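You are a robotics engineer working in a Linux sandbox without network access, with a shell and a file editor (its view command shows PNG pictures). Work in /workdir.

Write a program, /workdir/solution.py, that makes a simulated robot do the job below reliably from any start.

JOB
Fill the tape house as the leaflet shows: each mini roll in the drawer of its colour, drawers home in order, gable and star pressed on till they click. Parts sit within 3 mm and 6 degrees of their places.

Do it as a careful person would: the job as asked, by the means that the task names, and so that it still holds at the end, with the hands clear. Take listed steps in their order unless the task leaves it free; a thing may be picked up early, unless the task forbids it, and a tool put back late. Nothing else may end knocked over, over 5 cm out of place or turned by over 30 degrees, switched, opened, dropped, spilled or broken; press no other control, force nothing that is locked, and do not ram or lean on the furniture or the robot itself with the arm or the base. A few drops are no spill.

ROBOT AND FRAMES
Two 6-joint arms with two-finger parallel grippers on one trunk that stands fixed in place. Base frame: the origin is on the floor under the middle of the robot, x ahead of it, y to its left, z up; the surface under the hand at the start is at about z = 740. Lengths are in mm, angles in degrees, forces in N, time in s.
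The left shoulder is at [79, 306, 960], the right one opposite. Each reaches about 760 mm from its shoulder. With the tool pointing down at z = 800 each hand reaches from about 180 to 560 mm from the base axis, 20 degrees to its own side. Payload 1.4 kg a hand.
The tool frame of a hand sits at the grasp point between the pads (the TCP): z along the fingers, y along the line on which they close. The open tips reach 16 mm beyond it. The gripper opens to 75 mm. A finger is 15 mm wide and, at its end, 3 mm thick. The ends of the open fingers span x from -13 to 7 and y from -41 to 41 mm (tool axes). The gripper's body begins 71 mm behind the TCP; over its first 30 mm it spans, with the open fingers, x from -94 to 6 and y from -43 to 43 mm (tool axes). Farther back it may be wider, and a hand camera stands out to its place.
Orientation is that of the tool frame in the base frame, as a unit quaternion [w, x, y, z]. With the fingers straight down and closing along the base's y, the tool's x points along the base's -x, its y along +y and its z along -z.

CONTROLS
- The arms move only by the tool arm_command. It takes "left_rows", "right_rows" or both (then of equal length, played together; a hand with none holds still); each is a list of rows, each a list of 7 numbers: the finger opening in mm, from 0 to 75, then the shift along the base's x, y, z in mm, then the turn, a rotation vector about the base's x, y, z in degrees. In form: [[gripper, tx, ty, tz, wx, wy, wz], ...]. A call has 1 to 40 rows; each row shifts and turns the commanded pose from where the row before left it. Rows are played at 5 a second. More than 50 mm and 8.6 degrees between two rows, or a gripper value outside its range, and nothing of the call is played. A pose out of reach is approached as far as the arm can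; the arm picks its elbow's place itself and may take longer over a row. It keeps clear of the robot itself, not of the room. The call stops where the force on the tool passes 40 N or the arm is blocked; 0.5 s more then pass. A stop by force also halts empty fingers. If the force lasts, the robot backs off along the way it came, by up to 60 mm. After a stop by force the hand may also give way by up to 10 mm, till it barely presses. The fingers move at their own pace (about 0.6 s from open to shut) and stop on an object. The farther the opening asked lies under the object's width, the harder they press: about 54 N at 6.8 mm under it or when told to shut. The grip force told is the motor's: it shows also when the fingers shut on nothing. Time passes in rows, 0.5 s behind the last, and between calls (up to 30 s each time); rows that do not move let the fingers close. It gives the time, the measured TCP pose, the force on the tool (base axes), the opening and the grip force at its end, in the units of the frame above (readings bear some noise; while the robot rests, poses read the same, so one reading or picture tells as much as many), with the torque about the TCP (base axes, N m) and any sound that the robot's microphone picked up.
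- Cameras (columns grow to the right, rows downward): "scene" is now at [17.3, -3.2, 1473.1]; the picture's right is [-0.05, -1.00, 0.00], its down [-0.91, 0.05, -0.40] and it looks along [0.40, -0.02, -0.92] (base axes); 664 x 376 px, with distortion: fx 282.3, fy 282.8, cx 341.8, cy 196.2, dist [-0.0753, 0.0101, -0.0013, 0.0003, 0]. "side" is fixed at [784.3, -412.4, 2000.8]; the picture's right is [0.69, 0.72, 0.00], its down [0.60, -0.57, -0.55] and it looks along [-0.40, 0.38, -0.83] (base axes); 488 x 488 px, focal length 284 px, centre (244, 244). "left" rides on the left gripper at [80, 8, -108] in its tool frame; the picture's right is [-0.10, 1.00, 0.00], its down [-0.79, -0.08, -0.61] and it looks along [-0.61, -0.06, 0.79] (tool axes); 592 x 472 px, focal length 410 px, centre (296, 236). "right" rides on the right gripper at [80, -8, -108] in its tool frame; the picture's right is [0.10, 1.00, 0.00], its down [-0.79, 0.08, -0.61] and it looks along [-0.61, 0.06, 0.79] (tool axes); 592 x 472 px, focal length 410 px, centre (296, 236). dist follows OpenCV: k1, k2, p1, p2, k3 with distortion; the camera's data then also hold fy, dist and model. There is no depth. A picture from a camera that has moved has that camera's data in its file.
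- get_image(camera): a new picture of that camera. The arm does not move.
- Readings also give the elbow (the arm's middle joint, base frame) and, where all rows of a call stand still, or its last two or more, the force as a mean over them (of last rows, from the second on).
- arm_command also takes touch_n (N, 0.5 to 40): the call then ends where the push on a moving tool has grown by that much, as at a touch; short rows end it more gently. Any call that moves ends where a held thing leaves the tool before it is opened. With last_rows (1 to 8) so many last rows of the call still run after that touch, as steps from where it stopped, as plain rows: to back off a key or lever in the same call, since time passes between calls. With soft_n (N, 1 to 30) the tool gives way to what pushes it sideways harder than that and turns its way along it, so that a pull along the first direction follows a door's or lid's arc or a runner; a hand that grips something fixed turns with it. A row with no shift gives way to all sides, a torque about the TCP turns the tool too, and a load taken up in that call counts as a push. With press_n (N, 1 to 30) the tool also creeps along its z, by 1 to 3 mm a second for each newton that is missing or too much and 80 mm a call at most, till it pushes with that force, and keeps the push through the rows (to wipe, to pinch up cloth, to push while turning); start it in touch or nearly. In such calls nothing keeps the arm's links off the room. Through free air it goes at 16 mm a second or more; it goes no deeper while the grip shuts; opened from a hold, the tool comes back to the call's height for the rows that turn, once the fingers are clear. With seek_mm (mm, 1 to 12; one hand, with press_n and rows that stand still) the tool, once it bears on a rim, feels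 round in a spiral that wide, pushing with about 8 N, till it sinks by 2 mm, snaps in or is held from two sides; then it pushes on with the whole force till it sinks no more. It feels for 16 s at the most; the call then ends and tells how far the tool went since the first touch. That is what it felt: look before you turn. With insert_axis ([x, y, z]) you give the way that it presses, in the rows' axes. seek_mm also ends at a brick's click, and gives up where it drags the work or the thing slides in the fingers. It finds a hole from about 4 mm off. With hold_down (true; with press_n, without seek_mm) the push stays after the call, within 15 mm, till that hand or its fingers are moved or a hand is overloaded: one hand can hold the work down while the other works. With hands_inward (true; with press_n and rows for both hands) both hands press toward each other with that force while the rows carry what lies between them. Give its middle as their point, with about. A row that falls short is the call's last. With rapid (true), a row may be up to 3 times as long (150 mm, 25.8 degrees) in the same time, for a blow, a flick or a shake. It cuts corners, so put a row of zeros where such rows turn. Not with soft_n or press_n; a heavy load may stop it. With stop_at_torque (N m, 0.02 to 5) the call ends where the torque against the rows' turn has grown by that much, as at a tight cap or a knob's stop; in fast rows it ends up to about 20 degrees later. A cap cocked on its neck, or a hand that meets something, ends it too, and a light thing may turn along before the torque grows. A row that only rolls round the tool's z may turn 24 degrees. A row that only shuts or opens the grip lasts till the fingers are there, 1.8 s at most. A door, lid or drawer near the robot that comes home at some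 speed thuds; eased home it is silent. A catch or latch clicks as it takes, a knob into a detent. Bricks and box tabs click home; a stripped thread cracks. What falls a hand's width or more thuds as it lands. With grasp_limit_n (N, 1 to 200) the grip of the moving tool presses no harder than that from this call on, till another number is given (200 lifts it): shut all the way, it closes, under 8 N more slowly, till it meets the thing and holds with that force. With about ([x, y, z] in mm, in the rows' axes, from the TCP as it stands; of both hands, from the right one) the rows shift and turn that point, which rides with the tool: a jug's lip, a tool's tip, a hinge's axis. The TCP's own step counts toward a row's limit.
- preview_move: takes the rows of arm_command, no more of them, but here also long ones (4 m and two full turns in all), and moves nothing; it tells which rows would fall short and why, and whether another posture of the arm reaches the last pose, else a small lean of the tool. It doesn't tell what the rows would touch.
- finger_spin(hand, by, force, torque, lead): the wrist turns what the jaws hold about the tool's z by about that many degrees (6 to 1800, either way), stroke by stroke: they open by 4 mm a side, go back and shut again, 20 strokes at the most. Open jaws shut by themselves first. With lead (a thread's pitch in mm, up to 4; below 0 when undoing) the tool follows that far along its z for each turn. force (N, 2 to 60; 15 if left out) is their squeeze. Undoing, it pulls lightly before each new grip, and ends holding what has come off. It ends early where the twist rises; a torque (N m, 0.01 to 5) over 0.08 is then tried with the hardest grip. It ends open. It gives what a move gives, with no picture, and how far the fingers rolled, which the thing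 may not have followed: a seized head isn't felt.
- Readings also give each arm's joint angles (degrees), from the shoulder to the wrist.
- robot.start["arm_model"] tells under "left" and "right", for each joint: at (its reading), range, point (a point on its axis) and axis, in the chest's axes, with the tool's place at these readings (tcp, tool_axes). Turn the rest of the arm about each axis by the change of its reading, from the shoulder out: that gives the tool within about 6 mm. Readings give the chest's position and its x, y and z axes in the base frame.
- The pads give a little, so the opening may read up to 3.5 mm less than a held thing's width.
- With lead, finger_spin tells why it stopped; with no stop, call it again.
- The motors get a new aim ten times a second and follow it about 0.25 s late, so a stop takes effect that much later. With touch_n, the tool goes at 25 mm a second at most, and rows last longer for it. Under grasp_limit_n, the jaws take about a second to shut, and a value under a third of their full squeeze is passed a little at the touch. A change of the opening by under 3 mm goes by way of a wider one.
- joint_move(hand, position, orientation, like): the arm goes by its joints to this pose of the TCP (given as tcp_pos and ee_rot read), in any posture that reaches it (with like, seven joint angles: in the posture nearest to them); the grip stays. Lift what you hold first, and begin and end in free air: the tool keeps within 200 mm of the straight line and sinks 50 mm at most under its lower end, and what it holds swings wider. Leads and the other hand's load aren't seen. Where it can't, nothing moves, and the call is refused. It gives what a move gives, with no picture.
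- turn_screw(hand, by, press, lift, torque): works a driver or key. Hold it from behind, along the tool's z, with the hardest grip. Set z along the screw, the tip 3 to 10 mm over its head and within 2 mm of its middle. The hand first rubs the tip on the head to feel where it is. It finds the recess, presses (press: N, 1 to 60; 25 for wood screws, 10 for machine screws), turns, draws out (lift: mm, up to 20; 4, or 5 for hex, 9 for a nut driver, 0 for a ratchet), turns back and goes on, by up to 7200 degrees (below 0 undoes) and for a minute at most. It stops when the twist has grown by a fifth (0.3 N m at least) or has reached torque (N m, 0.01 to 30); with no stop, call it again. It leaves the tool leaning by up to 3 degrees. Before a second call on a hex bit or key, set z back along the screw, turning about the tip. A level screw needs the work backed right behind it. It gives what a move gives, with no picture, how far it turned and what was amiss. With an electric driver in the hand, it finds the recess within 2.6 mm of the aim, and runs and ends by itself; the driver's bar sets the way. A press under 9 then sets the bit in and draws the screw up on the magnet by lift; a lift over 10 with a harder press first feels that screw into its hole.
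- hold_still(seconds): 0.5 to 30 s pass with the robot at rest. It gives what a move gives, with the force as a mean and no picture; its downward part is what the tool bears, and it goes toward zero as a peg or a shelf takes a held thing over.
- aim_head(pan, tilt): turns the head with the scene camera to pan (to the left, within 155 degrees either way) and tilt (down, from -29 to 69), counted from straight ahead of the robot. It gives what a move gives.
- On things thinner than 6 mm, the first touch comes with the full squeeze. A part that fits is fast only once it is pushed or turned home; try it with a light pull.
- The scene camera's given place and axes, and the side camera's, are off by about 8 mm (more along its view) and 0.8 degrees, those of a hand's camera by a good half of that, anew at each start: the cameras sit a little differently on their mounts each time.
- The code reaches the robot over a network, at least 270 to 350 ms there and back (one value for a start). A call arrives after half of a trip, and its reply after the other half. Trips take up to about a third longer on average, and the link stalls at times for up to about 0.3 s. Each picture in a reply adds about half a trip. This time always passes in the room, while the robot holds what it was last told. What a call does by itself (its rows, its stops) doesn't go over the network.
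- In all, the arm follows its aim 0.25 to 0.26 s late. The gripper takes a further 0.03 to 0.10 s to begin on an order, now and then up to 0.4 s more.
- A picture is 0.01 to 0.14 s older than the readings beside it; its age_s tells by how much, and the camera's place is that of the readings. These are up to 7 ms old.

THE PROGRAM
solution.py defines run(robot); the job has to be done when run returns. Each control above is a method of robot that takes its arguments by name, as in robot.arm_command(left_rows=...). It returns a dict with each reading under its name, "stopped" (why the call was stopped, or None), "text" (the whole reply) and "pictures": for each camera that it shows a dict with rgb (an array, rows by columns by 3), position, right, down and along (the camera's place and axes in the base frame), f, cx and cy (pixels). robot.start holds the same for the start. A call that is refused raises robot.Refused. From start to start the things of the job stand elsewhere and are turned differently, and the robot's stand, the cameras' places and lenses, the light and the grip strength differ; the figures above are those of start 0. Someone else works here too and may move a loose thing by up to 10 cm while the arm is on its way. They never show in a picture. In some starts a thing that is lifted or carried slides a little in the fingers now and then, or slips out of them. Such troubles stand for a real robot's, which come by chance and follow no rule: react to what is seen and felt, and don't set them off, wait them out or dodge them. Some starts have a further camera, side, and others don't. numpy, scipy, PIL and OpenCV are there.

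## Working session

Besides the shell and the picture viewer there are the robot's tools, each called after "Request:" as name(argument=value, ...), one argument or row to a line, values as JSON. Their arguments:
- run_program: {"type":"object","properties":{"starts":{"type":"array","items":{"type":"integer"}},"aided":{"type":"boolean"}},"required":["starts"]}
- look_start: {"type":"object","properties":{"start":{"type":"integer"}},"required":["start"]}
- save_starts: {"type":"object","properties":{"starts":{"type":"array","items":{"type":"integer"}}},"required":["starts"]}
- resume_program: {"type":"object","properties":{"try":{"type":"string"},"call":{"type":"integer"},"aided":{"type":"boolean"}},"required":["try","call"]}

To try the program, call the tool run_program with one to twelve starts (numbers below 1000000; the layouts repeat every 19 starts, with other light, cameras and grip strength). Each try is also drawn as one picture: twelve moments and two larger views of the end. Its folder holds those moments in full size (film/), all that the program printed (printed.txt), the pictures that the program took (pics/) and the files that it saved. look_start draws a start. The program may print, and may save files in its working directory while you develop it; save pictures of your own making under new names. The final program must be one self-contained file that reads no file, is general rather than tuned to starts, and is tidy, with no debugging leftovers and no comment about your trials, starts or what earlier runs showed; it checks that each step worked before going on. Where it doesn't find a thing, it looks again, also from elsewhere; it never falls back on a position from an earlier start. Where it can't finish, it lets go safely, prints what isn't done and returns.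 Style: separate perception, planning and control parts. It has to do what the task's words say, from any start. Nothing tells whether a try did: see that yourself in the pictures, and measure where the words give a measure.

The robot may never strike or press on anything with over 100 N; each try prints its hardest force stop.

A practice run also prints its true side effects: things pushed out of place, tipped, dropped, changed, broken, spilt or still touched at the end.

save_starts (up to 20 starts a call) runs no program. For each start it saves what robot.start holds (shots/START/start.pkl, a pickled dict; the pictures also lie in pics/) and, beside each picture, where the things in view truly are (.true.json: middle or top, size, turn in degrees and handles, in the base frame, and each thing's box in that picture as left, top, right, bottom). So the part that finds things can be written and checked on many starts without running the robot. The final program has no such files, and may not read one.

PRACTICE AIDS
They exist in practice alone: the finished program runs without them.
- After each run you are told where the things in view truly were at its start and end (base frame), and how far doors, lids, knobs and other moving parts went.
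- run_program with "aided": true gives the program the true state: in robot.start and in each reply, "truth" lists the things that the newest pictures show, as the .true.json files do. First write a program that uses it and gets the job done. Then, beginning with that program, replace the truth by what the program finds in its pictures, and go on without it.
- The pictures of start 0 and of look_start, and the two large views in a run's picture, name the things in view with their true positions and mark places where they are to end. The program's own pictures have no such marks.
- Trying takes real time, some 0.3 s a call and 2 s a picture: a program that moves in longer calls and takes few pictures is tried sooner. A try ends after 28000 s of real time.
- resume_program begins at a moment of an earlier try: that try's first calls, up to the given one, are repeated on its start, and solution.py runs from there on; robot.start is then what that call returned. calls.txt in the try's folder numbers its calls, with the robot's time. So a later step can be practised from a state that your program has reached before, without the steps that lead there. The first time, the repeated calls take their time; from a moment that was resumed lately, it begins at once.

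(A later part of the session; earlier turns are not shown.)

```bash
cd /workdir/dev; cat src/66_steps* src/85_job*
```

```text
# =============================================================================
# Planning: the steps of the job
# =============================================================================

WORK_ZONE = Shape([box((-205, 95), (-150, 150), (0, 30))], 50.0)
WORK_PLACE = upright(440.0, 20.0, TABLE, 0.0)


def astray(places):
    """How far poses of the house are from those at which both arms can work on it."""
    middles = (places @ shift(42.0))[..., :2, 3] - (WORK_PLACE @ shift(42.0))[:2, 3]
    return np.linalg.norm(middles * (1.0, 0.7), axis=-1) + 2.0 * np.abs(yaw_of(places))


def displacement(shape, places, home):
    """How far the corners of a shape are from where they would be at its home, at the most."""
    corners = box(*shape.bulk.bounds.T)
    return np.linalg.norm(carry(places, corners) - carry(home, corners), axis=-1).max(axis=-1)


def handy(world, house, thing):
    """Whether a small part could be taken with the house at its work place."""
    grasps = GRASPS[thing.shape]
    for arm in world.arms:
        space = Space(world, arm, ignore=world.family(house))
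        space.obstacles += [(HOUSE, shift(x) @ WORK_PLACE) for x in (0, 25)] * bool(thing.pose[0, 3] > 560)
        if np.isfinite(landing_costs(space, thing.pose @ np.array([grasp.seat for grasp in grasps]), grasps)).any():
            return True
    return False


def plan_house_slide(world, house):
    """A slide that brings the house nearer to its work place, or else one after which it can be gripped."""
    holds = list(itertools.product(world.arms, GRASPS[HOUSE]))
    choices = shoves(world, house, WORK_PLACE)
    return (plan_slide(world, house, [choice for choice in choices if choice[0].width], astray, 12.0)
            or plan_slide(world, house, choices, lambda places: awkwardness(places, holds), 3.0))


def plan_fetching(world, thing, ignore=()):
    """A way to draw a small part nearer with the fingers' very tips."""
    choices = list((core_hooks if thing.shape is ROLL else wall_pinches)(thing, outward(world, thing)))
    return plan_slide(world, thing, choices, lambda places: remoteness(world, places), 10.0, ignore)


def plan_way(world, thing):
    """A large thing that bars the way to a small part, and the zone that it has to leave; or None."""
    movable = [other for other in world.things if other.shape in (HOUSE, HOLDER, BLOCK)]
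    for ignore in (*([other] for other in movable), movable):
        ignored = [member for other in ignore for member in world.family(other)]
        moves = [Move(cost, arm, grasp, thing.pose) for arm in world.arms
                 for cost, grasp in takeable(world, arm, thing.pose, GRASPS[thing.shape], ignored)]
        move = min(moves, key=lambda move: move.cost, default=None) or plan_fetching(world, thing, ignore)
        if move:
            way = swept(world, thing, move, 100.0)
            return max(ignore, key=lambda other: intrusion([way], other.shape, other.pose[None])[0]), way
    return None


def plan_clearing(world, thing, shunned):
    """A way to lift a small part to a free place outside the shunned shapes."""
    return plan_carry(world, thing, *free_places(world, thing, shunned))


def plan_setting_down(world, arm):
    """A place for what an arm holds, or None: a free one for a small part, and else the stand that it came from."""
    stands = [thing.pose @ seat for stand, part, seat in STANDS.values() if part is arm.load.shape
              for thing in world.of(stand)]
    goals, costs = (stands[0] @ turn("z", (0.0, 180.0)), 0.0) if stands else free_places(world, arm.load, [])
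    costs = costs + landing_costs(Space(world, arm, ignore=world.family(arm.load)), goals @ inverse(arm.load.place),
                                  [arm.grasp] * len(goals))
    return goals[costs.argmin()] if np.isfinite(costs).any() else None


def insertion_cost(world, arm, house, drawer):
    cubby, side = CUBBIES[drawer.name], arm.chain.side
    stages = np.array([entering(cubby, side, *stage) for stage in (BEFORE_CUBBY, *sum(glides(cubby), ()))])
    pushes = cubby @ shift(np.array([5.0, -45.0])) @ PUSHING_SEAT
    tools = house.pose @ np.vstack([stages @ STOWING_GRASP.seat, pushes, [cubby @ CHECKING_SEATS[side]]])
    room = Space(world, arm, ignore=world.family(house) + world.family(drawer)).room(tools, 60.0).min()
    return strain(arm, tools).max() + 3.0 * max(0.0, 8.0 - room) if room > 2.0 else np.inf


def plan_stowing(world, house, drawer):
    """The cost and the arm for taking a drawer into its cubby."""
    options = [(cost + insertion_cost(world, arm, house, drawer), arm) for arm in world.arms
               for cost, _ in takeable(world, arm, drawer.pose, [STOWING_GRASP], world.family(drawer))]
    return min(options, key=lambda option: option[0], default=(np.inf, None))


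def at_station(house, drawer):
    return (np.abs((inverse(house.pose) @ drawer.pose)[:2, 3] - (-105, 0)) < (30, 70)).all()


def plan_station(world, house, drawer):
    """A way to set a drawer down before the house, ready to be put in, or else turned toward that."""
    x, y, yaw = grid((-80, -92, -105, -120), (-60, 0, 60), np.arange(-180, 180, 15))
    goals = house.pose @ upright(x, y, 0, yaw)
    others = placed(thing for thing in world.things if thing.root is not drawer)
    free = room_among(others, carry(goals, DRAWER.skin)) > 12
    taking = np.min([landing_costs(Space(world, arm, world.family(drawer)), goals @ STOWING_GRASP.seat,
                                   [STOWING_GRASP] * len(goals)) for arm in world.arms], axis=0)
    costs = np.minimum(2.0 * taking, 100.0) + np.abs(yaw) + np.abs(y) / 10 + (x + 120) / 3
    return plan_carry(world, drawer, goals[free], costs[free])


def plan_drop(world, roll, drawer):
    """A way to carry a roll to just above a drawer's rim."""
    goals = drawer.pose @ OVER_RIM @ turn("z", np.arange(-180.0, 180.0, 20.0))
    return plan_carry(world, roll, goals, np.zeros(len(goals)), [g for g in GRASPS[ROLL] if g.cost <= tilt_cost(30)])


def off_aim(roll):
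    return (roll.place - ROLL_AIM)[:2, 3]


def centred(roll, allowed):
    """Whether a roll will end near its drawer's middle, whether it creeps more or less than it usually does."""
    x, y = off_aim(roll)
    return math.hypot(abs(x) + 1.2, y) < allowed


def plan_centring(world, roll):
    """An arm and two poses in the drawer's frame: with a fingertip in a roll's core, and with the roll drawn to its aim."""
    drawer, way = roll.bearer, np.r_[-off_aim(roll), 0.0] / np.linalg.norm(off_aim(roll))
    tips = turn("z", np.arange(0.0, 360.0, 15.0)) @ dipped(pointing(0.0, 28.0), 19.5, 4.5)[0]
    seats, options = shift(*roll.place[:2, 3]) @ tips, []
    for arm in world.arms:
        space = Space(world, arm, ignore=world.family(drawer))
        costs = landing_costs(space, drawer.pose @ seats, [Grasp(seat, 0.0, 20.0) for seat in seats])
        costs += np.abs(arm.solve(drawer.pose @ seats) - arm.joints).max(axis=1) / 3
        options.append((costs.min(), arm, costs.argmin()))
    cost, arm, best = min(options, key=lambda option: option[0])
    sunk = carry(tips[best], HOOK_POINTS)
    sunk = sunk[sunk[:, 2] < 19.5] * (1, 1, 0)
    free = (np.sqrt(CORE ** 2 - (sunk ** 2).sum(axis=1) + (sunk @ way) ** 2) - sunk @ way).min()
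    return (arm, seats[best], ROLL_AIM @ pose(free * way) @ tips[best]) if np.isfinite(cost) else None


def mounting_seats(part):
    """Where a gable or a star may sit on its bearer; the star may face either way."""
    return np.array([GABLE_SEAT] if part.shape is GABLE else [STAR_SEAT, STAR_SEAT @ turn("z", 180.0)])


def plan_mounting(world, part, bearer):
    goals = bearer.pose @ mounting_seats(part)
    return plan_carry(world, part, goals, np.zeros(len(goals)))


def plan_offering(world, part, bearer):
    """A slide of the stand after which its part is easier to take with a grasp that can also mount it."""
    stand, holds = part.bearer, []
    for arm, goal in itertools.product(world.arms, bearer.pose @ mounting_seats(part)):
        holds += [(arm, grasp._replace(seat=part.place @ grasp.seat, cost=cost))
                  for cost, grasp in takeable(world, arm, goal, GRASPS[part.shape], [part])]

    def score(places):
        return awkwardness(places, holds) + displacement(stand.shape, places, stand.pose) / 20

    return plan_slide(world, stand, shoves(world, stand, stand.pose), score, 3.0) if holds else None


def plan_making_room(world, house, part, bearer):
    """A slide of the house to where it does not bar the way to a part that is to be mounted on it."""
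    goals, costs = shift(*grid((0, -25, -50), (0, -40, 40, -80, 80, 115))) @ house.pose, []
    for goal in goals:
        with house.supposed(goal):
            move = plan_mounting(world, part, bearer)
        costs.append(move.cost + gap(goal, house.pose) / 10 if move else 500.0)

    def score(places):
        return np.array(costs)[gap(places[:, None], goals).argmin(axis=1)]

    return plan_slide(world, house, [(grasp, goals) for grasp in GRASPS[HOUSE]], score, 20.0)


def out_of_place(places, home):
    """How far poses are from a home, as a share of what may pass."""
    return np.maximum(gap(places, home) / 28.0, np.abs(wrap(yaw_of(places) - yaw_of(home))) / 16.0)


def plan_return(world, stand, home):
    """A slide of a stand to its home, or to where a square push takes it there."""
    def score(places):
        x, y = (inverse(home) @ places)[:, :2, 3].T
        return np.maximum(x, -0.3 * x) + np.abs(y) + 2.0 * np.abs(wrap(yaw_of(places) - yaw_of(home)))

    return plan_slide(world, stand, shoves(world, stand, home), score, 4.0)


def plan_witness(world, arm, target, other, busy):
    """A tool pose from which an arm sees a target from its front, clear of the other arm at some poses; or None."""
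    yaws, tilts, ways = grid(np.arange(-90.0, 91.0, 15.0), (30.0, 40.0, 50.0), np.arange(220.0, 350.0, 25.0))
    spots = carry(arm.mount, np.c_[np.zeros(len(ways)), -0.2 * ways, ways])
    tools = target @ pointing(yaws, tilts) @ shift(*-spots.T)
    space = Space(world, arm)
    space.obstacles += [part for tool in busy for part in arm_parts(other, tool, other.opening)]
    costs = strain(arm, tools) + np.abs(yaws + 35.0 * arm.chain.side) / 2 + np.abs(tilts - 42) / 2 + ways / 3
    costs[space.room(tools, MAX_OPENING) < 26] = np.inf
    return tools[costs.argmin()] if np.isfinite(costs).any() else None
# =============================================================================
# The job
# =============================================================================

class Job:
    """The steps of the job. Each starts from the things as they are known, so each can be tried again."""

    def __init__(self, robot):
        self.world = World()
        self.arms = [Arm(robot, name, self.world) for name in ("left", "right")]
        self.kit = {}

    @property
    def house(self):
        return self.kit[HOUSE]

    def find_kit(self):
        self.kit = survey(self.world)
        self.house.first_pose = WORK_PLACE

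    def work_zone(self):
        return WORK_ZONE, self.house.pose if astray(self.house.pose) < 30 else WORK_PLACE

    def in_work_zone(self, thing):
        return room_among([self.work_zone()], skin_of([thing], np.eye(4))[None])[0] < 0

    def clear(self, thing, shunned=()):
        carry_out(thing, required(plan_clearing(self.world, thing, [self.work_zone(), *shunned]), f"move the {thing}"))

    def slide(self, thing, move):
        """Slides a thing, or else first lifts what is in its way."""
        for blocker in move.blockers:
            self.clear(blocker, [swept(self.world, thing, move, 40.0)])
        if not move.blockers:
            slide(thing, move)

    def bring_house(self):
        for _ in range(12):
            if astray(self.house.pose) < 22:
                return
            self.slide(self.house, required(plan_house_slide(self.world, self.house), "bring the house within reach"))
        raise Trouble("the house does not come within reach")

    def clear_work_zone(self, but=None):
        for thing in self.world.things:
            if thing.shape in SMALL and not thing.bearer and thing is not but and self.in_work_zone(thing):
                self.clear(thing)

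    def fetch(self, thing):
        """Draws a small part nearer, and slides large things out of its way, till it can be taken."""
        for _ in range(14):
            if graspable(self.world, thing):
                return
            move = plan_fetching(self.world, thing)
            if move:
                self.slide(thing, move)
            else:
                self.make_way(*required(plan_way(self.world, thing), f"get at the {thing}"))
        raise Trouble(f"the {thing} does not come within reach")

    def make_way(self, thing, way):
        home = thing.home
        zones = [way] if thing is self.house else [way, self.work_zone()]

        def score(places):
            return 3.0 * intrusion(zones, thing.shape, places) + 0.2 * displacement(thing.shape, places, home)

        move = plan_slide(self.world, thing, shoves(self.world, thing, home), score, 5.0)
        self.slide(thing, required(move, f"move the {thing} aside"))

    def bring_near(self, thing):
        if not handy(self.world, self.house, thing):
            self.fetch(thing)
            self.clear(thing)

    def gather(self):
        """Brings near, as far as it can, those small parts that could not be taken with the house at its work place."""
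        parts = [thing for thing in self.world.things if thing.shape in SMALL]
        for thing in sorted(parts, key=lambda thing: remoteness(self.world, thing.pose[None])[0]):
            with contextlib.suppress(Trouble):
                self.persist(self.bring_near, thing)

    def fill(self, colour):
        world, roll, drawer = self.world, self.kit[ROLL, colour], self.kit[DRAWER, colour]
        if roll.bearer is drawer:
            return
        self.clear_work_zone(but=drawer)
        self.fetch(roll)
        for _ in range(6):
            ready = plan_stowing(world, self.house, drawer)[0] < 60
            move = ready and plan_drop(world, roll, drawer)
            if move and (move.cost < 60 or at_station(self.house, drawer)):
                yaw = yaw_of(inverse(drawer.pose) @ move.goal)
                pick(move.arm, roll, move.grasp)
                return drop_in(move.arm, drawer, yaw)
            if ready and at_station(self.house, drawer):
                self.clear(roll)
            else:
                self.present(drawer)
        raise Trouble(f"the {roll} and its drawer do not come together")

    def centre(self, roll):
        for allowed in (2.8, 2.8, 3.0, 3.2):
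            if centred(roll, allowed):
                return
            arm, seat, drawn = required(plan_centring(self.world, roll), f"centre the {roll}")
            centre(arm, roll, seat, drawn)

    def present(self, drawer):
        self.fetch(drawer)
        move = plan_station(self.world, self.house, drawer)
        if move:
            carry_out(drawer, move)
        else:
            self.clear(drawer)

    def stow(self, colour):
        world, drawer = self.world, self.kit[DRAWER, colour]
        if drawer.bearer is not self.house:
            self.bring_house()
            self.fill(colour)
            self.centre(self.kit[ROLL, colour])
            for _ in range(3):
                if plan_stowing(world, self.house, drawer)[0] > 60:
                    self.present(drawer)
            _, arm = plan_stowing(world, self.house, drawer)
            pick(required(arm, f"put the {drawer} in"), drawer, STOWING_GRASP)
            Entry(arm, self.house).run()
        arm = min(world.arms, key=lambda one: gap(one.pose, drawer.pose))
        push_home(arm, self.house, drawer)

    def take_from_stand(self, part, bearer):
        """Picks up the gable or the star with a grasp that can also put it on its bearer."""
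        world = self.world
        for _ in range(8):
            move = plan_mounting(world, part, bearer)
            if move and move.cost < 110:
                break
            offering = plan_offering(world, part, bearer)
            making_room = offering or plan_making_room(world, self.house, part, bearer)
            if making_room is None:
                break
            self.slide(part.bearer if offering else self.house, making_room)
        move = required(move, f"take the {part}")
        pick(move.arm, part, move.grasp, PEG + 12.0)

    def mount(self, part_shape, bearer_shape):
        part, bearer = self.kit[part_shape], self.kit[bearer_shape]
        if part.bearer is bearer:
            return
        if part.bearer is None:
            raise Trouble(f"the {part} has fallen")
        if part.bearer not in self.arms:
            self.take_from_stand(part, bearer)
        seats = mounting_seats(part)
        strains = strain(part.bearer, bearer.pose @ seats @ inverse(part.place))
        if not np.isfinite(strains).any():
            self.bring_house()
        Fitting(part.bearer, bearer, seats[strains.argmin()]).run()

    def put_back(self, shape):
        stand = self.kit[shape]
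        for _ in range(8):
            if out_of_place(stand.pose, stand.home) < 1.0:
                return
            self.slide(stand, required(plan_return(self.world, stand, stand.home), f"put the {stand} back"))
        raise Trouble(f"the {stand} does not go back to its place")

    def inspect(self):
        """Looks at the finished house from either side, and pushes home any drawer that has crept out."""
        drawers = [self.kit[DRAWER, colour] for colour in COLOURS]
        parts = [*drawers, self.kit[GABLE], self.kit[STAR]]
        for part in parts:
            part.loosen(part.play)
        for arm in self.arms:
            arm.other.park()
            view = plan_witness(self.world, arm, self.house.pose @ shift(z=95.0), arm.other, [arm.other.pose])
            arm.travel(required(view, "see the house"), grip=MAX_OPENING)
            watch(arm, self.house)
            parts = [part for part in parts if not part.sighting]
        for drawer in drawers:
            if drawer in parts or sticking_out(drawer) > 2.2:
                self.stow(drawer.name)
        for part in parts:
            if part not in drawers:
                part.missed = LOST
                find(self.world, part)

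    def withdraw(self):
        for arm in self.arms:
            arm.park()

    def recover(self):
        """Sets down small parts and finds what is missed, so that any step can begin."""
        for arm in self.arms:
            if arm.load:
                check_load(arm)
            if arm.load and arm.load.shape in SMALL:
                set_down(arm, required(plan_setting_down(self.world, arm), f"set the {arm.load} down"))
        for thing in self.kit.values():
            if thing.missed >= LOST and not thing.bearer and thing.shape in FINDERS and thing.shape is not LEAFLET:
                for roll in self.world.borne_by(thing) * (thing.shape is DRAWER):
                    leave_in(thing, roll)
                find(self.world, thing)
        for roll in self.world.of(ROLL):
            if roll.missed >= LOST and roll.root.shape is DRAWER:
                find(self.world, roll)

    def persist(self, step, *arguments):
        for left in range(TRIES, -1, -1):
            try:
                self.recover()
                return step(*arguments)
            except Trouble:
                if not left:
                    raise

    def give_up(self):
        """Sets down what the hands hold, and takes them out of the way."""
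        for arm in self.arms:
            with contextlib.suppress(Trouble):
                if arm.load:
                    set_down(arm, required(plan_setting_down(self.world, arm), f"set the {arm.load} down"))
            with contextlib.suppress(Trouble):
                if arm.load:
                    lay_down(arm)
                arm.park()

    def run(self):
        steps = {"finding the kit": [self.find_kit], "gathering the far parts": [self.gather],
                 **{f"the {colour} roll and drawer": [self.stow, colour] for colour in COLOURS},
                 "the gable": [self.mount, GABLE, HOUSE], "putting the gable's rest back": [self.put_back, HOLDER],
                 "the star": [self.mount, STAR, GABLE], "putting the star's block back": [self.put_back, BLOCK],
                 "the last check": [self.inspect], "taking the hands away": [self.withdraw]}
        try:
            for name in list(steps):
                self.persist(*steps[name])
                del steps[name]
        except Exception as error:
            print(f"Stopped, as {error}. Not done: {'; '.join(steps)}.")
            self.give_up()
        else:
            print("The tape house is filled, and the gable and the star have clicked home.")


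TRIES = 8


def run(robot):
    Job(robot).run()
```

```bash
cd /workdir/dev; cat src/75_skills*
```

```text
# =============================================================================
# Control: taking, carrying and sliding things, guided by the hand's camera
# =============================================================================

def misfit(a, b, lever=40.0):
    """How far apart two poses are, with their turn counted at a lever's length."""
    step = to_step(inverse(a) @ b)
    return np.linalg.norm(np.r_[step[:3], lever * np.radians(step[3:])])


def watch(arm, *things, witness=None):
    """Takes a picture in which the things have to show, and a second one if they do not. A witness looks too."""
    for _ in range(2):
        unseen = things
        for viewer in filter(None, (arm, witness)):
            viewer.look()
            unseen = [thing for thing in unseen if not arm.world.shows(thing)]
        if not unseen:
            return
        for thing in unseen:
            thing.loosen(thing.play)
    lost = unseen[0] if unseen[0].shape is ROLL or isinstance(unseen[0].root, Arm) else unseen[0].root
    lost.missed += LOST
    raise Trouble(f"the {unseen[0]} does not show where it should")


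def settle(arm, goal, things, tolerance, tries=3, lever=15.0, witness=None):
    """Looks and corrects till the tool is at a goal, which is a function of the estimate."""
    planned = goal()
    for left in range(tries, -1, -1):
        watch(arm, *things, witness=witness)
        if misfit(planned, goal()) > 25:
            raise Trouble(f"the {things[0]} has moved")
        spot = arm.load.place if arm.load else shift(z=10.0)
        miss = misfit(arm.pose @ spot, goal() @ spot, lever)
        if miss < tolerance * (1 + (tries - left) / 9) or not left:
            return miss
        if miss > 6.0:
            arm.straight(goal(), speed=30.0)
        else:
            arm.nudge(goal(), spot[:3, 3], lever)


def reach(arm, thing, grasp):
    """Brings the hand down to a grasp."""
    def tool(height=0.0):
        return shift(z=height) @ thing.pose @ grasp.landing

    arm.travel(tool(grasp.lift), grip=grasp.opening)
    settle(arm, lambda: tool(grasp.lift), [thing], 5.0 if grasp.width > 10 else 1.5)
    thing.root.first_pose = thing.root.home
    arm.straight(tool(), speed=45.0)
    try:
        if grasp.width and not Space(arm.world, arm, [thing]).blind(arm.pose[None])[0]:
            settle(arm, tool, [thing], 2.0, tries=1)
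    except Trouble:
        rise(arm, grasp.lift)
        raise


def clasp(arm, thing, grasp):
    """Shuts the fingers on a thing, which lines it up between the pads."""
    along_pads = to_step(inverse(arm.pose) @ thing.pose @ grasp.landing) * (1, 0, 1, 0, 1, 0)
    if grasp.pull:
        drawn = thing.pose @ shift(-grasp.pull) @ inverse(thing.pose) @ arm.pose
        arm.set_grip(45.0, grasp_limit_n=25.0)
        arm.move(arm.solve(between(arm.pose, drawn, 7)[1:]), np.linspace(41.0, 17.0, 7), touching=True)
    arm.set_grip(0.0, grasp_limit_n=25.0 if thing.shape in SMALL else 50.0)
    if not max(0.7, grasp.width - 5.0) < arm.opening < grasp.width + 2.5:
        arm.set_grip(grasp.opening)
        arm.mishaps.append(arm.pose)
        thing.root.missed = LOST
        raise Trouble(f"the fingers did not close on the {thing} as they should")
    closing = np.abs(grasp.seat[:3, 1])
    play = np.r_[3.0 - 2.6 * closing, 0.7 + 3.0 * closing]
    thing.put(arm, from_step(along_pads) @ inverse(grasp.seat), play / 3, play)
    arm.load, arm.grasp = thing, grasp


def release(arm, opening):
    """Opens the fingers, and returns the pose in which they leave their load."""
    place = arm.load.pose
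    arm.set_grip(min(MAX_OPENING, opening))
    arm.load.put_on_table(place, sliding(2.0, 2.0))
    arm.load = None
    return place


def check_load(arm):
    """Shuts the fingers once more, and notes if their load has slipped out."""
    arm.set_grip(0.0)
    if arm.opening < arm.grasp.width - 6.0:
        arm.load.put_on_table(arm.load.pose, sliding(30.0, 30.0))
        arm.load.missed, arm.load = LOST, None


def rise(arm, height, speed=60.0):
    arm.straight(shift(z=height) @ arm.pose, speed=speed)


def pick(arm, thing, grasp, height=12.0):
    reach(arm, thing, grasp)
    clasp(arm, thing, grasp)
    rise(arm, height, speed=40.0)
    if not Space(arm.world, arm).blind(arm.pose[None])[0]:
        watch(arm, thing)


def set_down(arm, goal):
    """Carries the load to a pose on the table, and lets it go there."""
    thing, grasp = arm.load, arm.grasp
    arm.travel(shift(z=13.0) @ goal @ inverse(thing.place))
    arm.look()
    arm.straight(shift(z=-0.5) @ goal @ inverse(thing.place), speed=30.0, touching=True)
    release(arm, grasp.opening)
    rise(arm, grasp.lift)
    watch(arm, thing)


def lay_down(arm):
    """Lowers the load straight down to the table, and lets it go."""
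    height = skin_of([arm.load], np.eye(4))[:, 2].min() - TABLE
    with contextlib.suppress(Trouble):
        arm.straight(shift(z=-height) @ arm.pose, speed=20.0, touching=True)
    release(arm, arm.grasp.opening)
    rise(arm, arm.grasp.lift)


def carry_out(thing, move):
    pick(move.arm, thing, move.grasp)
    set_down(move.arm, move.goal)


def slide(thing, move):
    """Slides a thing over the table, in a grip or before the shut fingers."""
    arm, grasp = move.arm, move.grasp
    reach(arm, thing, grasp)
    _, tools = course(thing, move)
    if grasp.width:
        clasp(arm, thing, grasp)
        try:
            arm.follow(shift(z=3.0 * (thing.shape in SMALL)) @ tools, speed=70.0, touching=True)
        finally:
            release(arm, grasp.opening)
        thing.loosen(sliding(4.0, 8.0) * (thing.shape in SMALL))
    else:
        thing.put_on_table(move.goal, sliding(20.0, 15.0))
        thing.missed = LOST
        climb = 3.0 * (thing.shape is ROLL) * np.linspace(0, 1, len(tools)) ** 0.5  # Bearing down would upend a roll.
        arm.follow(shift(z=climb) @ tools, speed=40.0, touching=True)
    rise(arm, grasp.lift)
    if grasp.width:
        watch(arm, thing)
    else:
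        arm.look()
        find(arm.world, thing)


# =============================================================================
# Control: rolls into drawers, drawers into cubbies
# =============================================================================

def leave_in(drawer, roll):
    """Notes that a roll has been left at its aim in a drawer, where it has yet to be seen."""
    roll.put(drawer, ROLL_AIM @ ROLL_SEAT, IN_DRAWER, IN_DRAWER)
    roll.missed = LOST
    drawer.loosen(sliding(0.5, 0.5))


def drop_in(arm, drawer, yaw):
    """Lets the held roll go at a drawer's rim, turned by a yaw in the drawer's frame. Lower, it could tip the drawer."""
    roll = arm.load

    def tool(height):
        return shift(z=height) @ drawer.pose @ OVER_RIM @ turn("z", yaw) @ inverse(roll.place)

    arm.travel(tool(12.0))
    watch(arm, drawer, roll)
    arm.straight(tool(0.0), speed=25.0)
    if settle(arm, lambda: tool(0.0), [drawer, roll], 1.15, tries=9, lever=8.0) > 3.0:
        raise Trouble(f"the {roll} does not come over its drawer")
    release(arm, 50.0)
    leave_in(drawer, roll)
    rise(arm, 10.0)
    watch(arm, drawer, roll)


def centre(arm, roll, seat, drawn):
    """Draws a roll to its aim with a fingertip in its core."""
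    drawer = roll.bearer

    def tool(height):
        return shift(z=height) @ drawer.pose @ seat

    arm.travel(tool(18.0), grip=0.0)
    settle(arm, lambda: tool(18.0), [drawer], 3.5, lever=0.0)
    arm.straight(tool(0.0), speed=25.0)
    settle(arm, lambda: tool(0.0), [drawer], 1.5, tries=2, lever=0.0)
    leave_in(drawer, roll)
    arm.nudge(drawer.pose @ drawn, np.array([0.0, 0.0, 14.0]), 5.0)
    arm.straight(tool(24.0), speed=40.0)
    watch(arm, drawer, roll)


class Entry:
    """Leads a held drawer into its cubby: one corner first, then along the wall and the floor that it meets.

    The house slides at a light touch, so the drawer is not pushed on before it is seen to be in line. The wall is the
    one on the arm's own side; bearing on the other one would cant the soft wrist.
    """

    def __init__(self, arm, house):
        self.arm, self.house, self.side = arm, house, arm.chain.side
        self.drawer, self.cubby = arm.load, CUBBIES[arm.load.name]

    def tool(self, stage):
        return self.house.pose @ entering(self.cubby, self.side, *stage) @ inverse(self.drawer.place)

    def corner(self):
        """The leading corner's depth in the cubby, and the room at the cubby's mouth from the wall and the floor."""
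        place = inverse(self.house.pose @ self.cubby) @ self.drawer.pose
        corner = carry(place, (24, 24 * self.side, 0))
        depth = corner[0] + 24.3
        _, y, z = corner - depth * place[:3, 0]
        return depth, (24.75 - self.side * y, z - 0.3)

    def feel(self, *stages):
        self.arm.straight(*map(self.tool, stages), speed=20.0, touching=stages[-1] != NOSED_IN)
        self.house.loosen(sliding(1.0, 0.5))
        watch(self.arm, self.house, self.drawer)
        return self.corner()

    def lodge(self):
        """Puts the corner in, and moves it to the wall before the floor, whose friction would hold it back."""
        depth, rooms = self.feel(NOSED_IN)
        for wall in (-2.0, -3.5, -5.0):
            if depth < 1.0 or min(rooms) < -1.8 or max(rooms) < 1.2:
                break
            depth, rooms = self.feel((NOSED_IN[0], 1.0, wall, 3.0), (NOSED_IN[0], 1.0, wall, wall / 2))
        return depth > 1.0 and min(rooms) > -1.8 and max(rooms) < 1.6

    def back_out(self):
        self.arm.straight(shift(-max(0.0, 12.0 + self.corner()[0])) @ self.arm.pose, speed=25.0, touching=True)

    def lead_in(self):
        arm, things = self.arm, [self.house, self.drawer]
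        settle(arm, lambda: self.tool(BEFORE_CUBBY), things, 5.0)
        for _ in range(4):
            arm.straight(self.tool(POISED), speed=25.0)
            settle(arm, lambda: self.tool(POISED), things, 1.6)
            if self.lodge() and all(self.feel(*stages)[0] > stages[-1][0] - 6.0 for stages in glides(self.cubby)):
                return
            self.back_out()
            watch(arm, *things)
        raise Trouble(f"the {self.drawer} catches on the house")

    def run(self):
        self.arm.travel(self.tool(BEFORE_CUBBY))
        try:
            self.lead_in()
        except Trouble:
            self.back_out()
            raise
        seat = self.cubby @ shift(self.corner()[0] - 48.3, 0.0, 0.5)
        release(self.arm, 60.0)
        self.drawer.put(self.house, seat, IN_CUBBY, IN_CUBBY)


IN_CUBBY = np.array([2.5, 0.5, 0.25, 0.2, 0.3, 1.0])
IN_DRAWER = np.array([2.3, 2.3, 0.3, 0.3, 0.3, 0.0])


def sticking_out(drawer):
    return -(inverse(CUBBIES[drawer.name]) @ drawer.place)[0, 3]


def push_home(arm, house, drawer):
    """Pushes a drawer's front, to either side of its knob, till it is seen to be flush with the house."""
    cubby = CUBBIES[drawer.name]

    def tool(out):
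        return house.pose @ cubby @ shift(-out) @ PUSHING_SEAT

    for past in (4.0, 6.0, 8.0):
        if misfit(arm.pose, tool(sticking_out(drawer))) > 40:
            arm.travel(tool(sticking_out(drawer) + 26.0), grip=PUSHING_OPENING)
        else:
            arm.straight(tool(sticking_out(drawer) + 16.0), speed=50.0)
            arm.set_grip(PUSHING_OPENING)
        watch(arm, house)
        arm.straight(tool(sticking_out(drawer) + 4.0), tool(-past), speed=25.0, touching=True)
        drawer.put(house, cubby @ shift(z=0.5), IN_CUBBY, IN_CUBBY)
        house.loosen(sliding(1.5, 0.7))
        arm.straight(tool(14.0), speed=40.0, touching=True)
        arm.straight(tool(20.0), house.pose @ cubby @ CHECKING_SEATS[arm.chain.side], speed=120.0, grip=70.0)
        watch(arm, house, drawer)
        if sticking_out(drawer) < 1.8:
            return
    raise Trouble(f"the {drawer} does not go home")


# =============================================================================
# Control: pressing on the gable and the star
# =============================================================================

class Fitting:
    """Sinks a held part's pegs into their holes while the other hand's camera looks on, and presses till it clicks."""

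    def __init__(self, arm, bearer, seat):
        self.arm, self.part, self.bearer, self.seat = arm, arm.load, bearer, seat
        self.witness = None
        self.things = [bearer, self.part]
        self.lever = 60.0 if self.part.shape is GABLE else 10.0

    def tool(self, height):
        return self.bearer.pose @ shift(z=height) @ self.seat @ inverse(self.part.place)

    def offset(self):
        return (inverse(self.bearer.pose @ self.seat) @ self.part.pose)[:3, 3]

    def look(self):
        self.bearer.root.loosen(sliding(1.0, 0.5))
        self.part.loosen(self.part.play / 4)
        watch(self.arm, *self.things, witness=self.witness)

    def approach(self):
        arm, other = self.arm, self.arm.other
        arm.travel(self.tool(PEG + 18.0))
        target = pose(carry(self.bearer.pose @ self.seat, (0, 0, 10)))
        view = plan_witness(arm.world, other, target, arm, [self.tool(-10.0), arm.pose])
        if view is not None:
            with contextlib.suppress(NoWay):
                other.travel(view, grip=MAX_OPENING, alone=False)
                self.witness = other
        settle(arm, lambda: self.tool(PEG + 18.0), self.things, 5.0, witness=self.witness)
        arm.straight(self.tool(PEG + 3.0), speed=25.0)
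        if settle(arm, lambda: self.tool(PEG + 3.0), self.things, 2.0, lever=self.lever, witness=self.witness) > 5:
            raise Trouble(f"the {self.part} does not come over its place")

    def wipe(self, count):
        """Slides the part over where its holes seem to be, and each time a little to another side of that."""
        over = self.tool(self.offset()[2])
        toward = (over @ self.part.place - self.part.pose)[:3, 3] + carry(turn("z", 137.5 * count), (0.2 * count, 0, 0))
        beyond = self.part.pose[:3, 3] + toward * (1 + 1.5 / np.linalg.norm(toward))
        self.arm.wipe(pose(beyond - (over @ self.part.place)[:3, 3]) @ over, self.part.pose[:3, 3], 2.0)

    def sink(self):
        forces = [5.0, 10.0, 15.0, 20.0, 28.0]
        self.arm.straight(self.tool(PEG - 5.0), speed=15.0, touching=True)
        for count in range(16):
            if self.arm.clicked:
                return
            self.look()
            if np.linalg.norm(self.offset()[:2]) > 4.5 and self.offset()[2] < PEG - 2.5 or not forces:
                break
            if self.offset()[2] > PEG - 2.5:
                self.wipe(count)
            else:
                self.arm.press(self.tool(0.0), self.part.pose[:3, 3], forces.pop(0))
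        raise Trouble(f"the {self.part} does not click home")

    def run(self):
        arm = self.arm
        self.approach()
        arm.clicked = False
        try:
            self.sink()
        except Trouble:
            if not arm.clicked:
                rise(arm, PEG + 14.0 - self.offset()[2], speed=20.0)
                raise
        release(arm, arm.grasp.opening)
        self.part.put(self.bearer, self.seat, floating(0.5, 0.5), floating(1.0, 1.0))
        rise(arm, arm.grasp.lift)
```

```bash
cd /workdir/dev; cat src/50_world* src/80_survey*
```

```text
# =============================================================================
# Perception: the things on the table, followed from picture to picture
# =============================================================================

LEAST_SUPPORT = {ROLL: 0.52, DRAWER: 0.46, HOUSE: 0.48, FULL_HOLDER: 0.5, FULL_BLOCK: 0.4, LEAFLET: 0.75,
                 HOLDER: 0.4, BLOCK: 0.4, GABLE: 0.4, STAR: 0.4}
LOST = 5  # A thing that has been missed so often is looked for.
TABLE_SPOTS = box(np.arange(240, 830, 25), np.arange(-725, 726, 25), [TABLE + 12])


class View:
    """A picture, the arm that took it, and the things that have been recognised in it."""

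    def __init__(self, world, arm, picture):
        self.world, self.arm, self.picture = world, arm, picture
        self.found = []

    def hands(self):
        back = inverse(self.arm.camera)
        return [part for arm in self.world.arms for part in hand_parts(back @ arm.pose, arm.opening)]

    def screens(self, but=()):
        back = inverse(self.arm.camera)
        return self.hands() + [(thing.shape, back @ thing.pose) for thing in self.world.things
                               if thing not in but and not thing.missed]

    def guess(self, thing):
        return inverse(self.arm.camera) @ thing.pose

    def rates(self, thing):
        """A thing's step in its own frame, as the camera sees it, for a unit of each unknown."""
        return step_map(inverse(thing.pose)) @ (thing.rates() - self.arm.rates() - self.arm.mount_rates())

    def doubt(self, thing):
        return self.world.estimate.doubt(self.rates(thing))

    def measurement(self, thing, sighting):
        rates, miss, noise = sighting.measurement(self.guess(thing))
        return rates @ self.rates(thing), miss, noise

    def coverage(self, thing):
        """About how many pixels of a thing's edges lie in the picture."""
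        points = carry(self.guess(thing), thing.shape.points[::3])
        inside = self.picture.sees(points, ()) & (points[:, 2] < SIGHT + 100)
        return thing.shape.solids.radius * (inside * self.picture.focal / points[:, 2]).mean()

    def white(self):
        """The tint of the table, which is nearly grey."""
        points = carry(inverse(self.arm.camera), TABLE_SPOTS)
        points = points[self.picture.sees(points, self.screens())]
        colours = self.picture.at(self.picture.rgb, self.picture.pixels(points)) if len(points) else np.zeros((0, 3))
        colours = colours[colours.max(axis=1) < 250]
        return np.median(-np.diff(np.log(colours + 8.0)), axis=0) if len(colours) > 10 else np.zeros(2)

    def tint(self, sighting):
        colour = sighting.colour()
        return None if colour is None else -np.diff(colour) - self.white

    def vividness(self, sighting):
        """How much support a small part may lack, as its colour is too full to be that of wood or of the table."""
        tint = self.tint(sighting) if sighting.shape in SMALL else None
        return 0.0 if tint is None else np.clip(np.linalg.norm(tint) - 0.45, 0.0, 0.14)


class World:
    """Keeps the list of things, and brings it up to date with each picture."""

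    def __init__(self):
        self.estimate = Estimate()
        self.arms, self.things, self.spare_slots = [], [], []
        self.unseen = np.ones(len(TABLE_SPOTS))
        self.rims = {}

    def create(self, shape):
        slot = self.spare_slots.pop() if self.spare_slots else self.estimate.add(np.zeros(6), np.zeros(6))
        self.things.append(Thing(shape, self.estimate, slot))
        return self.things[-1]

    def remove(self, thing):
        for borne in self.borne_by(thing):
            self.remove(borne)
        self.things.remove(thing)
        self.spare_slots.append(thing.slot)

    def borne_by(self, bearer):
        return [thing for thing in self.things if thing.bearer is bearer]

    def family(self, thing):
        """A thing and all that it bears."""
        return [thing, *(member for borne in self.borne_by(thing) for member in self.family(borne))]

    def shows(self, thing):
        """Whether the last picture showed a thing, or else the part that stands in it."""
        return any(member.sighting for member in (self.family(thing) if thing.shape in (HOLDER, BLOCK) else [thing]))

    def sought_as(self, thing):
        """The shape by which a thing is found anew."""
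        full = [shape for shape, (stand, _, _) in STANDS.items() if stand is thing.shape]
        return full[0] if full and self.borne_by(thing) else thing.shape

    def of(self, shape):
        return [thing for thing in self.things if thing.shape is shape]

    def observe(self, arm, picture, wanted=()):
        """Follows the known things in a picture, and searches it for missed things and for the wanted shapes."""
        view = View(self, arm, picture)
        arm.forget_wander()
        for thing in self.things:
            thing.sighting = None
        sizes = {thing: view.coverage(thing) * (0.3 if thing.shape in SMALL and thing.root.shape is HOUSE else 1)
                 for thing in self.things}
        for thing in sorted(self.things, key=sizes.get, reverse=True):
            if sizes[thing] > 3:
                self.follow(view, thing)
        missed = [self.sought_as(thing) for thing in self.things if thing.missed and not thing.bearer]
        for shape in FINDERS:
            if shape in (*wanted, *missed):
                self.discover(view, shape)
        if wanted and not any(thing.name for thing in self.things):
            self.note_rim(view)
        if wanted:
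            points = carry(inverse(arm.camera), TABLE_SPOTS)
            self.unseen *= 1 - 0.8 * plainness(points) * covered(picture, points, view.screens())
        for thing in list(self.things):
            doubtful = thing.missed >= min(3, thing.seen) or self.inside_rims(thing.pose[:3, 3]) < 0
            if thing in self.things and doubtful and not (thing.name or thing.bearer):
                self.remove(thing)
        return view

    def note_rim(self, view):
        side = view.arm.chain.side
        rim = find_rim(view.picture, view.arm.camera, view.picture.silhouettes(view.hands(), 12), side)
        if rim[0] > max(4.0, 0.7 * self.rims.get(side, [0])[0]):
            self.rims[side] = rim

    def inside_rims(self, points):
        """How far points are from the table's sides, beyond which there may be walls."""
        ways = [side * (offset + slant * points[..., 0] - points[..., 1])
                for side, (_, offset, slant) in self.rims.items()]
        return np.min(ways + [np.full(points.shape[:-1], 1000.0)], axis=0)

    def calibrate(self, arm, picture):
        """Learns how the camera sits on its mount, from where the empty fingers show."""
        shape = joined(*((FINGERS[side], shift(y=side * arm.opening / 2)) for side in FINGERS))
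        rates = -step_map(inverse(arm.pose)) @ arm.mount_rates()
        guess = inverse(arm.mount)
        sighting = Sighting(picture, shape, guess, self.estimate.doubt(rates), ())
        if sighting.support > 0.4:
            own, miss, noise = sighting.measurement(guess)
            self.estimate.absorb(own @ rates, miss, noise)
        return sighting.support > 0.4

    def follow(self, view, thing):
        shape = self.sought_as(thing)
        guess, doubt = view.guess(thing), view.doubt(thing)
        screens = view.screens(but=self.family(thing) if shape in STANDS else [thing])
        if np.trace(doubt[:2, :2]) > 14.0 ** 2:
            return
        sighting = Sighting(view.picture, shape, guess, doubt, screens)
        if sighting.share < 0.18 and len(sighting.shown) < (30 if thing.bearer else 70):
            return
        least, held = LEAST_SUPPORT[shape], thing.root in self.arms
        plain = (sighting.share > 0.45 or len(sighting.shown) > 150) and sighting.distance < 0.85 * SIGHT
        if (plain or held) and sighting.support < least + 0.15:
            second = Sighting(view.picture, shape, guess, doubt + np.diag(thing.apparent(thing.play) ** 2), screens)
            if second.support > least and (second.support > sighting.support + 0.1
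                                           or second.balance > sighting.balance + 0.25):
                sighting = second
                thing.loosen(thing.play)
        lopsided = sighting.balance < 0.4 * least and (thing.shape in SMALL or sighting.support < least + 0.05)
        stowed = shape is DRAWER and thing.root.shape is HOUSE
        if sighting.support < least - max(0.12 * (plain or held), 0.18 * stowed, view.vividness(sighting)) or lopsided:
            thing.missed += plain
            return
        if thing.shape is HOUSE and not thing.name:
            twin = Sighting(view.picture, HOUSE, FINDERS[HOUSE].twins(sighting.pose)[1], doubt, screens)
            thing.side_votes[::2] += [one.support * one.evidence for one in (sighting, twin)]
            if thing.side_votes[2] > 1.1 * thing.side_votes[0]:
                return self.remove(thing)
        if self.estimate.surprise(*view.measurement(thing, sighting)) > 30:
            if not plain and not held:
                return
            self.estimate.loosen(view.arm.slot[ArmModel.WANDER], 2 * ArmModel.WANDER_SPREAD)
            thing.loosen(thing.play / 4 + floating(0.3, 0.3) * bool(thing.bearer))
        self.accept(view, thing, sighting)

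    def accept(self, view, thing, sighting):
        self.estimate.absorb(*view.measurement(thing, sighting))
        thing.sighting, thing.seen, thing.missed = sighting, thing.seen + 1, 0
        view.found.append(thing)
        if thing.bearer or thing.shape not in SMALL:
            return
        tint = view.tint(sighting)
        if tint is not None and sighting.share > 0.4:
            thing.tints.append(tint)
        if thing.shape is DRAWER:
            thing.side_votes += sighting.knob_votes()
            thing.spin(90 * thing.side_votes.argmax())

    def discover(self, view, shape):
        finder, picture = FINDERS[shape], view.picture
        hidden = picture.silhouettes(view.hands(), 12)
        hidden |= picture.silhouettes([(thing.shape, view.guess(thing)) for thing in view.found], 2)
        back = inverse(view.arm.camera)
        for candidate in back @ np.reshape(finder.candidates(picture, view.arm.camera, hidden), (-1, 4, 4)):
            place = self.on_table(view.arm.camera, candidate, finder)
            there = view.found + self.of(LEAFLET) * (shape is HOUSE)
            if self.inside_rims(place[:3, 3]) < 0 or any(overlapping(shape, place, other) for other in there):
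                continue
            thing = self.create(shape)
            sighting = self.first_sighting(view, thing, place, finder)
            if sighting is None:
                self.remove(thing)
                continue
            self.accept(view, thing, sighting)
            if shape in STANDS:
                thing.shape, part, seat = STANDS[shape]
                view.found.append(self.create(part))
                view.found[-1].put(thing, seat, floating(0.3, 0.3), floating(0.5, 1.0))
            self.identify(view, thing)
            if shape not in SMALL:
                break

    @staticmethod
    def on_table(camera, seen, finder):
        """The pose on the table that shows its outline where a pose in the camera's frame does."""
        place = camera @ seen @ finder.middle
        ray = carry(place, (0, 0, finder.level)) - camera[:3, 3]
        spot = camera[:3, 3] + ray * (TABLE + finder.level - camera[2, 3]) / ray[2]
        return upright(*spot[:2], TABLE, yaw_of(place)) @ inverse(finder.middle)

    def first_sighting(self, view, thing, place, finder):
        """Fits a newly created thing near a candidate's place; None unless it plainly is there."""
        shape, tries = thing.shape, []
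        screens = view.hands() + [(other.shape, view.guess(other)) for other in self.things if other is not thing
                                  and not other.missed and (other in view.found or other.shape is not shape)]
        loose = sliding(150.0, 0.0 if shape is ROLL else 0.5 * finder.yaws[1])
        known = next((other for other in self.things if other.name and self.sought_as(other) is shape), None)
        heading = yaw_of(known.pose) if known else 0.0
        twins = sorted(finder.twins(place), key=lambda twin: abs(wrap(yaw_of(twin) - heading)))
        either_way = shape is HOUSE and (not known or known.missed > LOST + 2 and not self.borne_by(known))
        for twin in twins[:1 + either_way]:
            thing.put(None, twin, loose)
            doubt, guess = view.doubt(thing), view.guess(thing)
            middle = finder.middle @ shift(z=finder.level)
            ray = (guess @ middle)[:3, 3] @ guess[:3, :3]
            across = np.linalg.svd(ray[None])[2][1:] @ step_map(inverse(middle))[:3]
            noise = ((2.0 if shape is FULL_HOLDER else 0.8) * finder.cell) ** 2 * np.eye(2)
            doubt -= doubt @ across.T @ np.linalg.solve(across @ doubt @ across.T + noise, across @ doubt)
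            tries.append((Sighting(view.picture, shape, guess, doubt, screens), twin))
        sighting, twin = max(tries, key=lambda one: one[0].support * one[0].evidence)
        least = LEAST_SUPPORT[shape] + 0.7 * max(0.0, 0.55 - sighting.share) - view.vividness(sighting)
        least -= 0.07 * bool(shape is HOUSE and self.of(LEAFLET))  # Only the leaflet's pictures resemble the house.
        if sighting.support < least or sighting.balance < 0.7 * least or sighting.share < 0.3:
            return None
        thing.put(None, self.on_table(view.arm.camera, sighting.pose, finder), loose * (1, 1, 1, 1, 1, 3))
        return sighting if self.estimate.surprise(*view.measurement(thing, sighting)) < 25 else None

    def identify(self, view, new):
        """If a discovered thing is one that is already listed, that one takes its place."""
        others = sorted((thing for thing in self.of(new.shape) if thing is not new),
                        key=lambda thing: gap(thing.pose, new.pose))
        old = next((thing for thing in others if thing.colour == new.colour
                    or gap(thing.pose, new.pose) < 22 and not thing.bearer), None)
        if old is None and (new.colour or new.shape not in SMALL) and not any(thing.name for thing in others):
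            return
        if old and old not in view.found and old.root not in self.arms:
            same = self.merge(old, new)
            moved = gap(old.pose, new.pose) < 130 and (old.missed or not old.bearer)
            if same or moved or old.missed >= LOST or not old.name:
                old.slot, new.slot = new.slot, old.slot
                old.bearer, old.seat, old.play, old.side_votes = None, new.seat, new.play, new.side_votes
                old.sighting, old.seen, old.missed = new.sighting, old.seen * same + 1, 0
                old.tints = old.tints * same + new.tints
                view.found.append(old)
        self.remove(new)
        view.found[:] = [thing for thing in view.found if thing in self.things]

    def merge(self, old, new):
        """Takes two things as standing at the same place, if that is believable."""
        rates = (step_map(pose(-new.pose[:3, 3])) @ (new.rates() - old.rates()))[:2]
        measurement = rates, (old.pose - new.pose)[:2, 3], 1.5 ** 2 * np.eye(2)
        if old.bearer or self.estimate.surprise(*measurement) > 16:
            return False
        self.estimate.absorb(*measurement)
        new.side_votes += np.roll(old.side_votes, -round((yaw_of(new.pose) - yaw_of(old.pose)) / 90))
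        if new.shape is DRAWER:
            new.spin(90 * new.side_votes.argmax())
        return True

    def coloured(self, shape):
        """The surest thing of a shape for each colour that has been found."""
        return {thing.colour: thing for thing in sorted(self.of(shape), key=lambda thing: thing.seen)}


def plainness(points):
    """How well small things can be made out at points in a camera's frame, from 0 to 1."""
    return (2.0 - points[..., 2] / (0.5 * SIGHT)).clip(0, 1)


def covered(picture, points, screens):
    """Which spots on the table a picture shows, with some room around them."""
    pixels = picture.pixels(points)
    margin = 30 * picture.focal / points[:, 2:].clip(20)
    inside = ((pixels > margin) & (pixels < picture.size - margin)).all(axis=1)
    return inside & picture.sees(points, screens)


def overlapping(shape, place, thing):
    """Whether a shape could not stand at a place, as a thing is there."""
    return thing.shape.bulk.distance(carry(inverse(thing.pose) @ place, shape.skin)).min() < -5.0
# =============================================================================
# The job: finding the kit
# =============================================================================

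LARGE = ((LEAFLET, LEAFLET), (FULL_HOLDER, HOLDER), (FULL_BLOCK, BLOCK), (HOUSE, HOUSE))


def missing_shapes(world):
    """The shapes of which not all things have been found for certain."""
    small = [shape for shape in SMALL
             if sum(thing.seen > 1 for colour, thing in world.coloured(shape).items() if colour) < len(COLOURS)]
    return small + [shape for shape, part in LARGE
                    if not any(thing.seen > (shape is not LEAFLET) for thing in world.of(part))]


def first_looks(world, arm):
    """Calibrates an arm's camera, and looks for the table's rim and the leaflet from well above all things."""
    world.calibrate(arm, arm.picture())
    arm.set_grip(0.0)
    picture = arm.picture()
    world.calibrate(arm, picture)
    world.observe(arm, picture, missing_shapes(world))
    side = arm.chain.side
    above = upright(*arm.chain.shoulder[:2], 990.0, -12.0 * side) @ shift(290.0)
    for yaw in (30.0, 50.0):
        if side not in world.rims:
            arm.travel(above @ pointing(side * yaw, 5.0), alone=False)
            arm.look(*missing_shapes(world))
    arm.travel(shift(60.0, -70.0 * side) @ above @ pointing(-8.0 * side, 28.0), alone=False)
    arm.look(*missing_shapes(world))


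def spots_near(place, radius):
    return np.linalg.norm(TABLE_SPOTS[:, :2] - place[:2, 3], axis=1) < radius


def look_around(world, weights, wanted):
    """Takes the picture that shows most of the weighted table spots."""
    weights = weights * (world.inside_rims(TABLE_SPOTS) > 15)
    arm, tool, shown = best_view(world, weights, highest_only=not world.of(LEAFLET))
    world.unseen *= 1 - 0.4 * shown
    with contextlib.suppress(NoWay):
        arm.travel(tool, alone=gap(arm.other.pose, tool) < 330)
        arm.look(*wanted)


def survey(world):
    """Looks over the table until the whole kit is known, and names its parts."""
    for arm in world.arms:
        first_looks(world, arm)
    for count in range(48):
        if not missing_shapes(world):
            break
        unsure = sum(spots_near(thing.pose, 40) for thing in world.things if thing.seen < 2)
        weights = world.unseen / world.unseen.max()
        look_around(world, weights * (1 + 4 * unsure) + 40 * unsure * (count % 3 == 2), missing_shapes(world))
    else:
        raise Trouble("not all parts of the kit can be found")
    kit = {(shape, colour): thing for shape in SMALL for colour, thing in world.coloured(shape).items() if colour}
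    for shape in (HOUSE, HOLDER, BLOCK, LEAFLET):
        kit[shape] = max(world.of(shape), key=lambda thing: thing.seen)
    kit.update({part.shape: part for stand in (HOLDER, BLOCK) for part in world.borne_by(kit[stand])})
    for key, thing in kit.items():
        thing.name = thing.colour or NOUNS[key]
    for thing in list(world.things):
        if not thing.name and not thing.bearer:
            world.remove(thing)
    return kit


def find(world, thing):
    """Looks for a thing that has gone missing, from where it was last seen outward."""
    world.unseen[:] = 1.0
    for count in range(14):
        if not thing.missed:
            return
        near = sum(spots_near(thing.pose, radius) for radius in (45, 110, 110 + 25 * count ** 1.5))
        look_around(world, world.unseen * near ** 2, [world.sought_as(thing)])
    if thing.missed:
        raise Trouble(f"the {thing} cannot be found")
```

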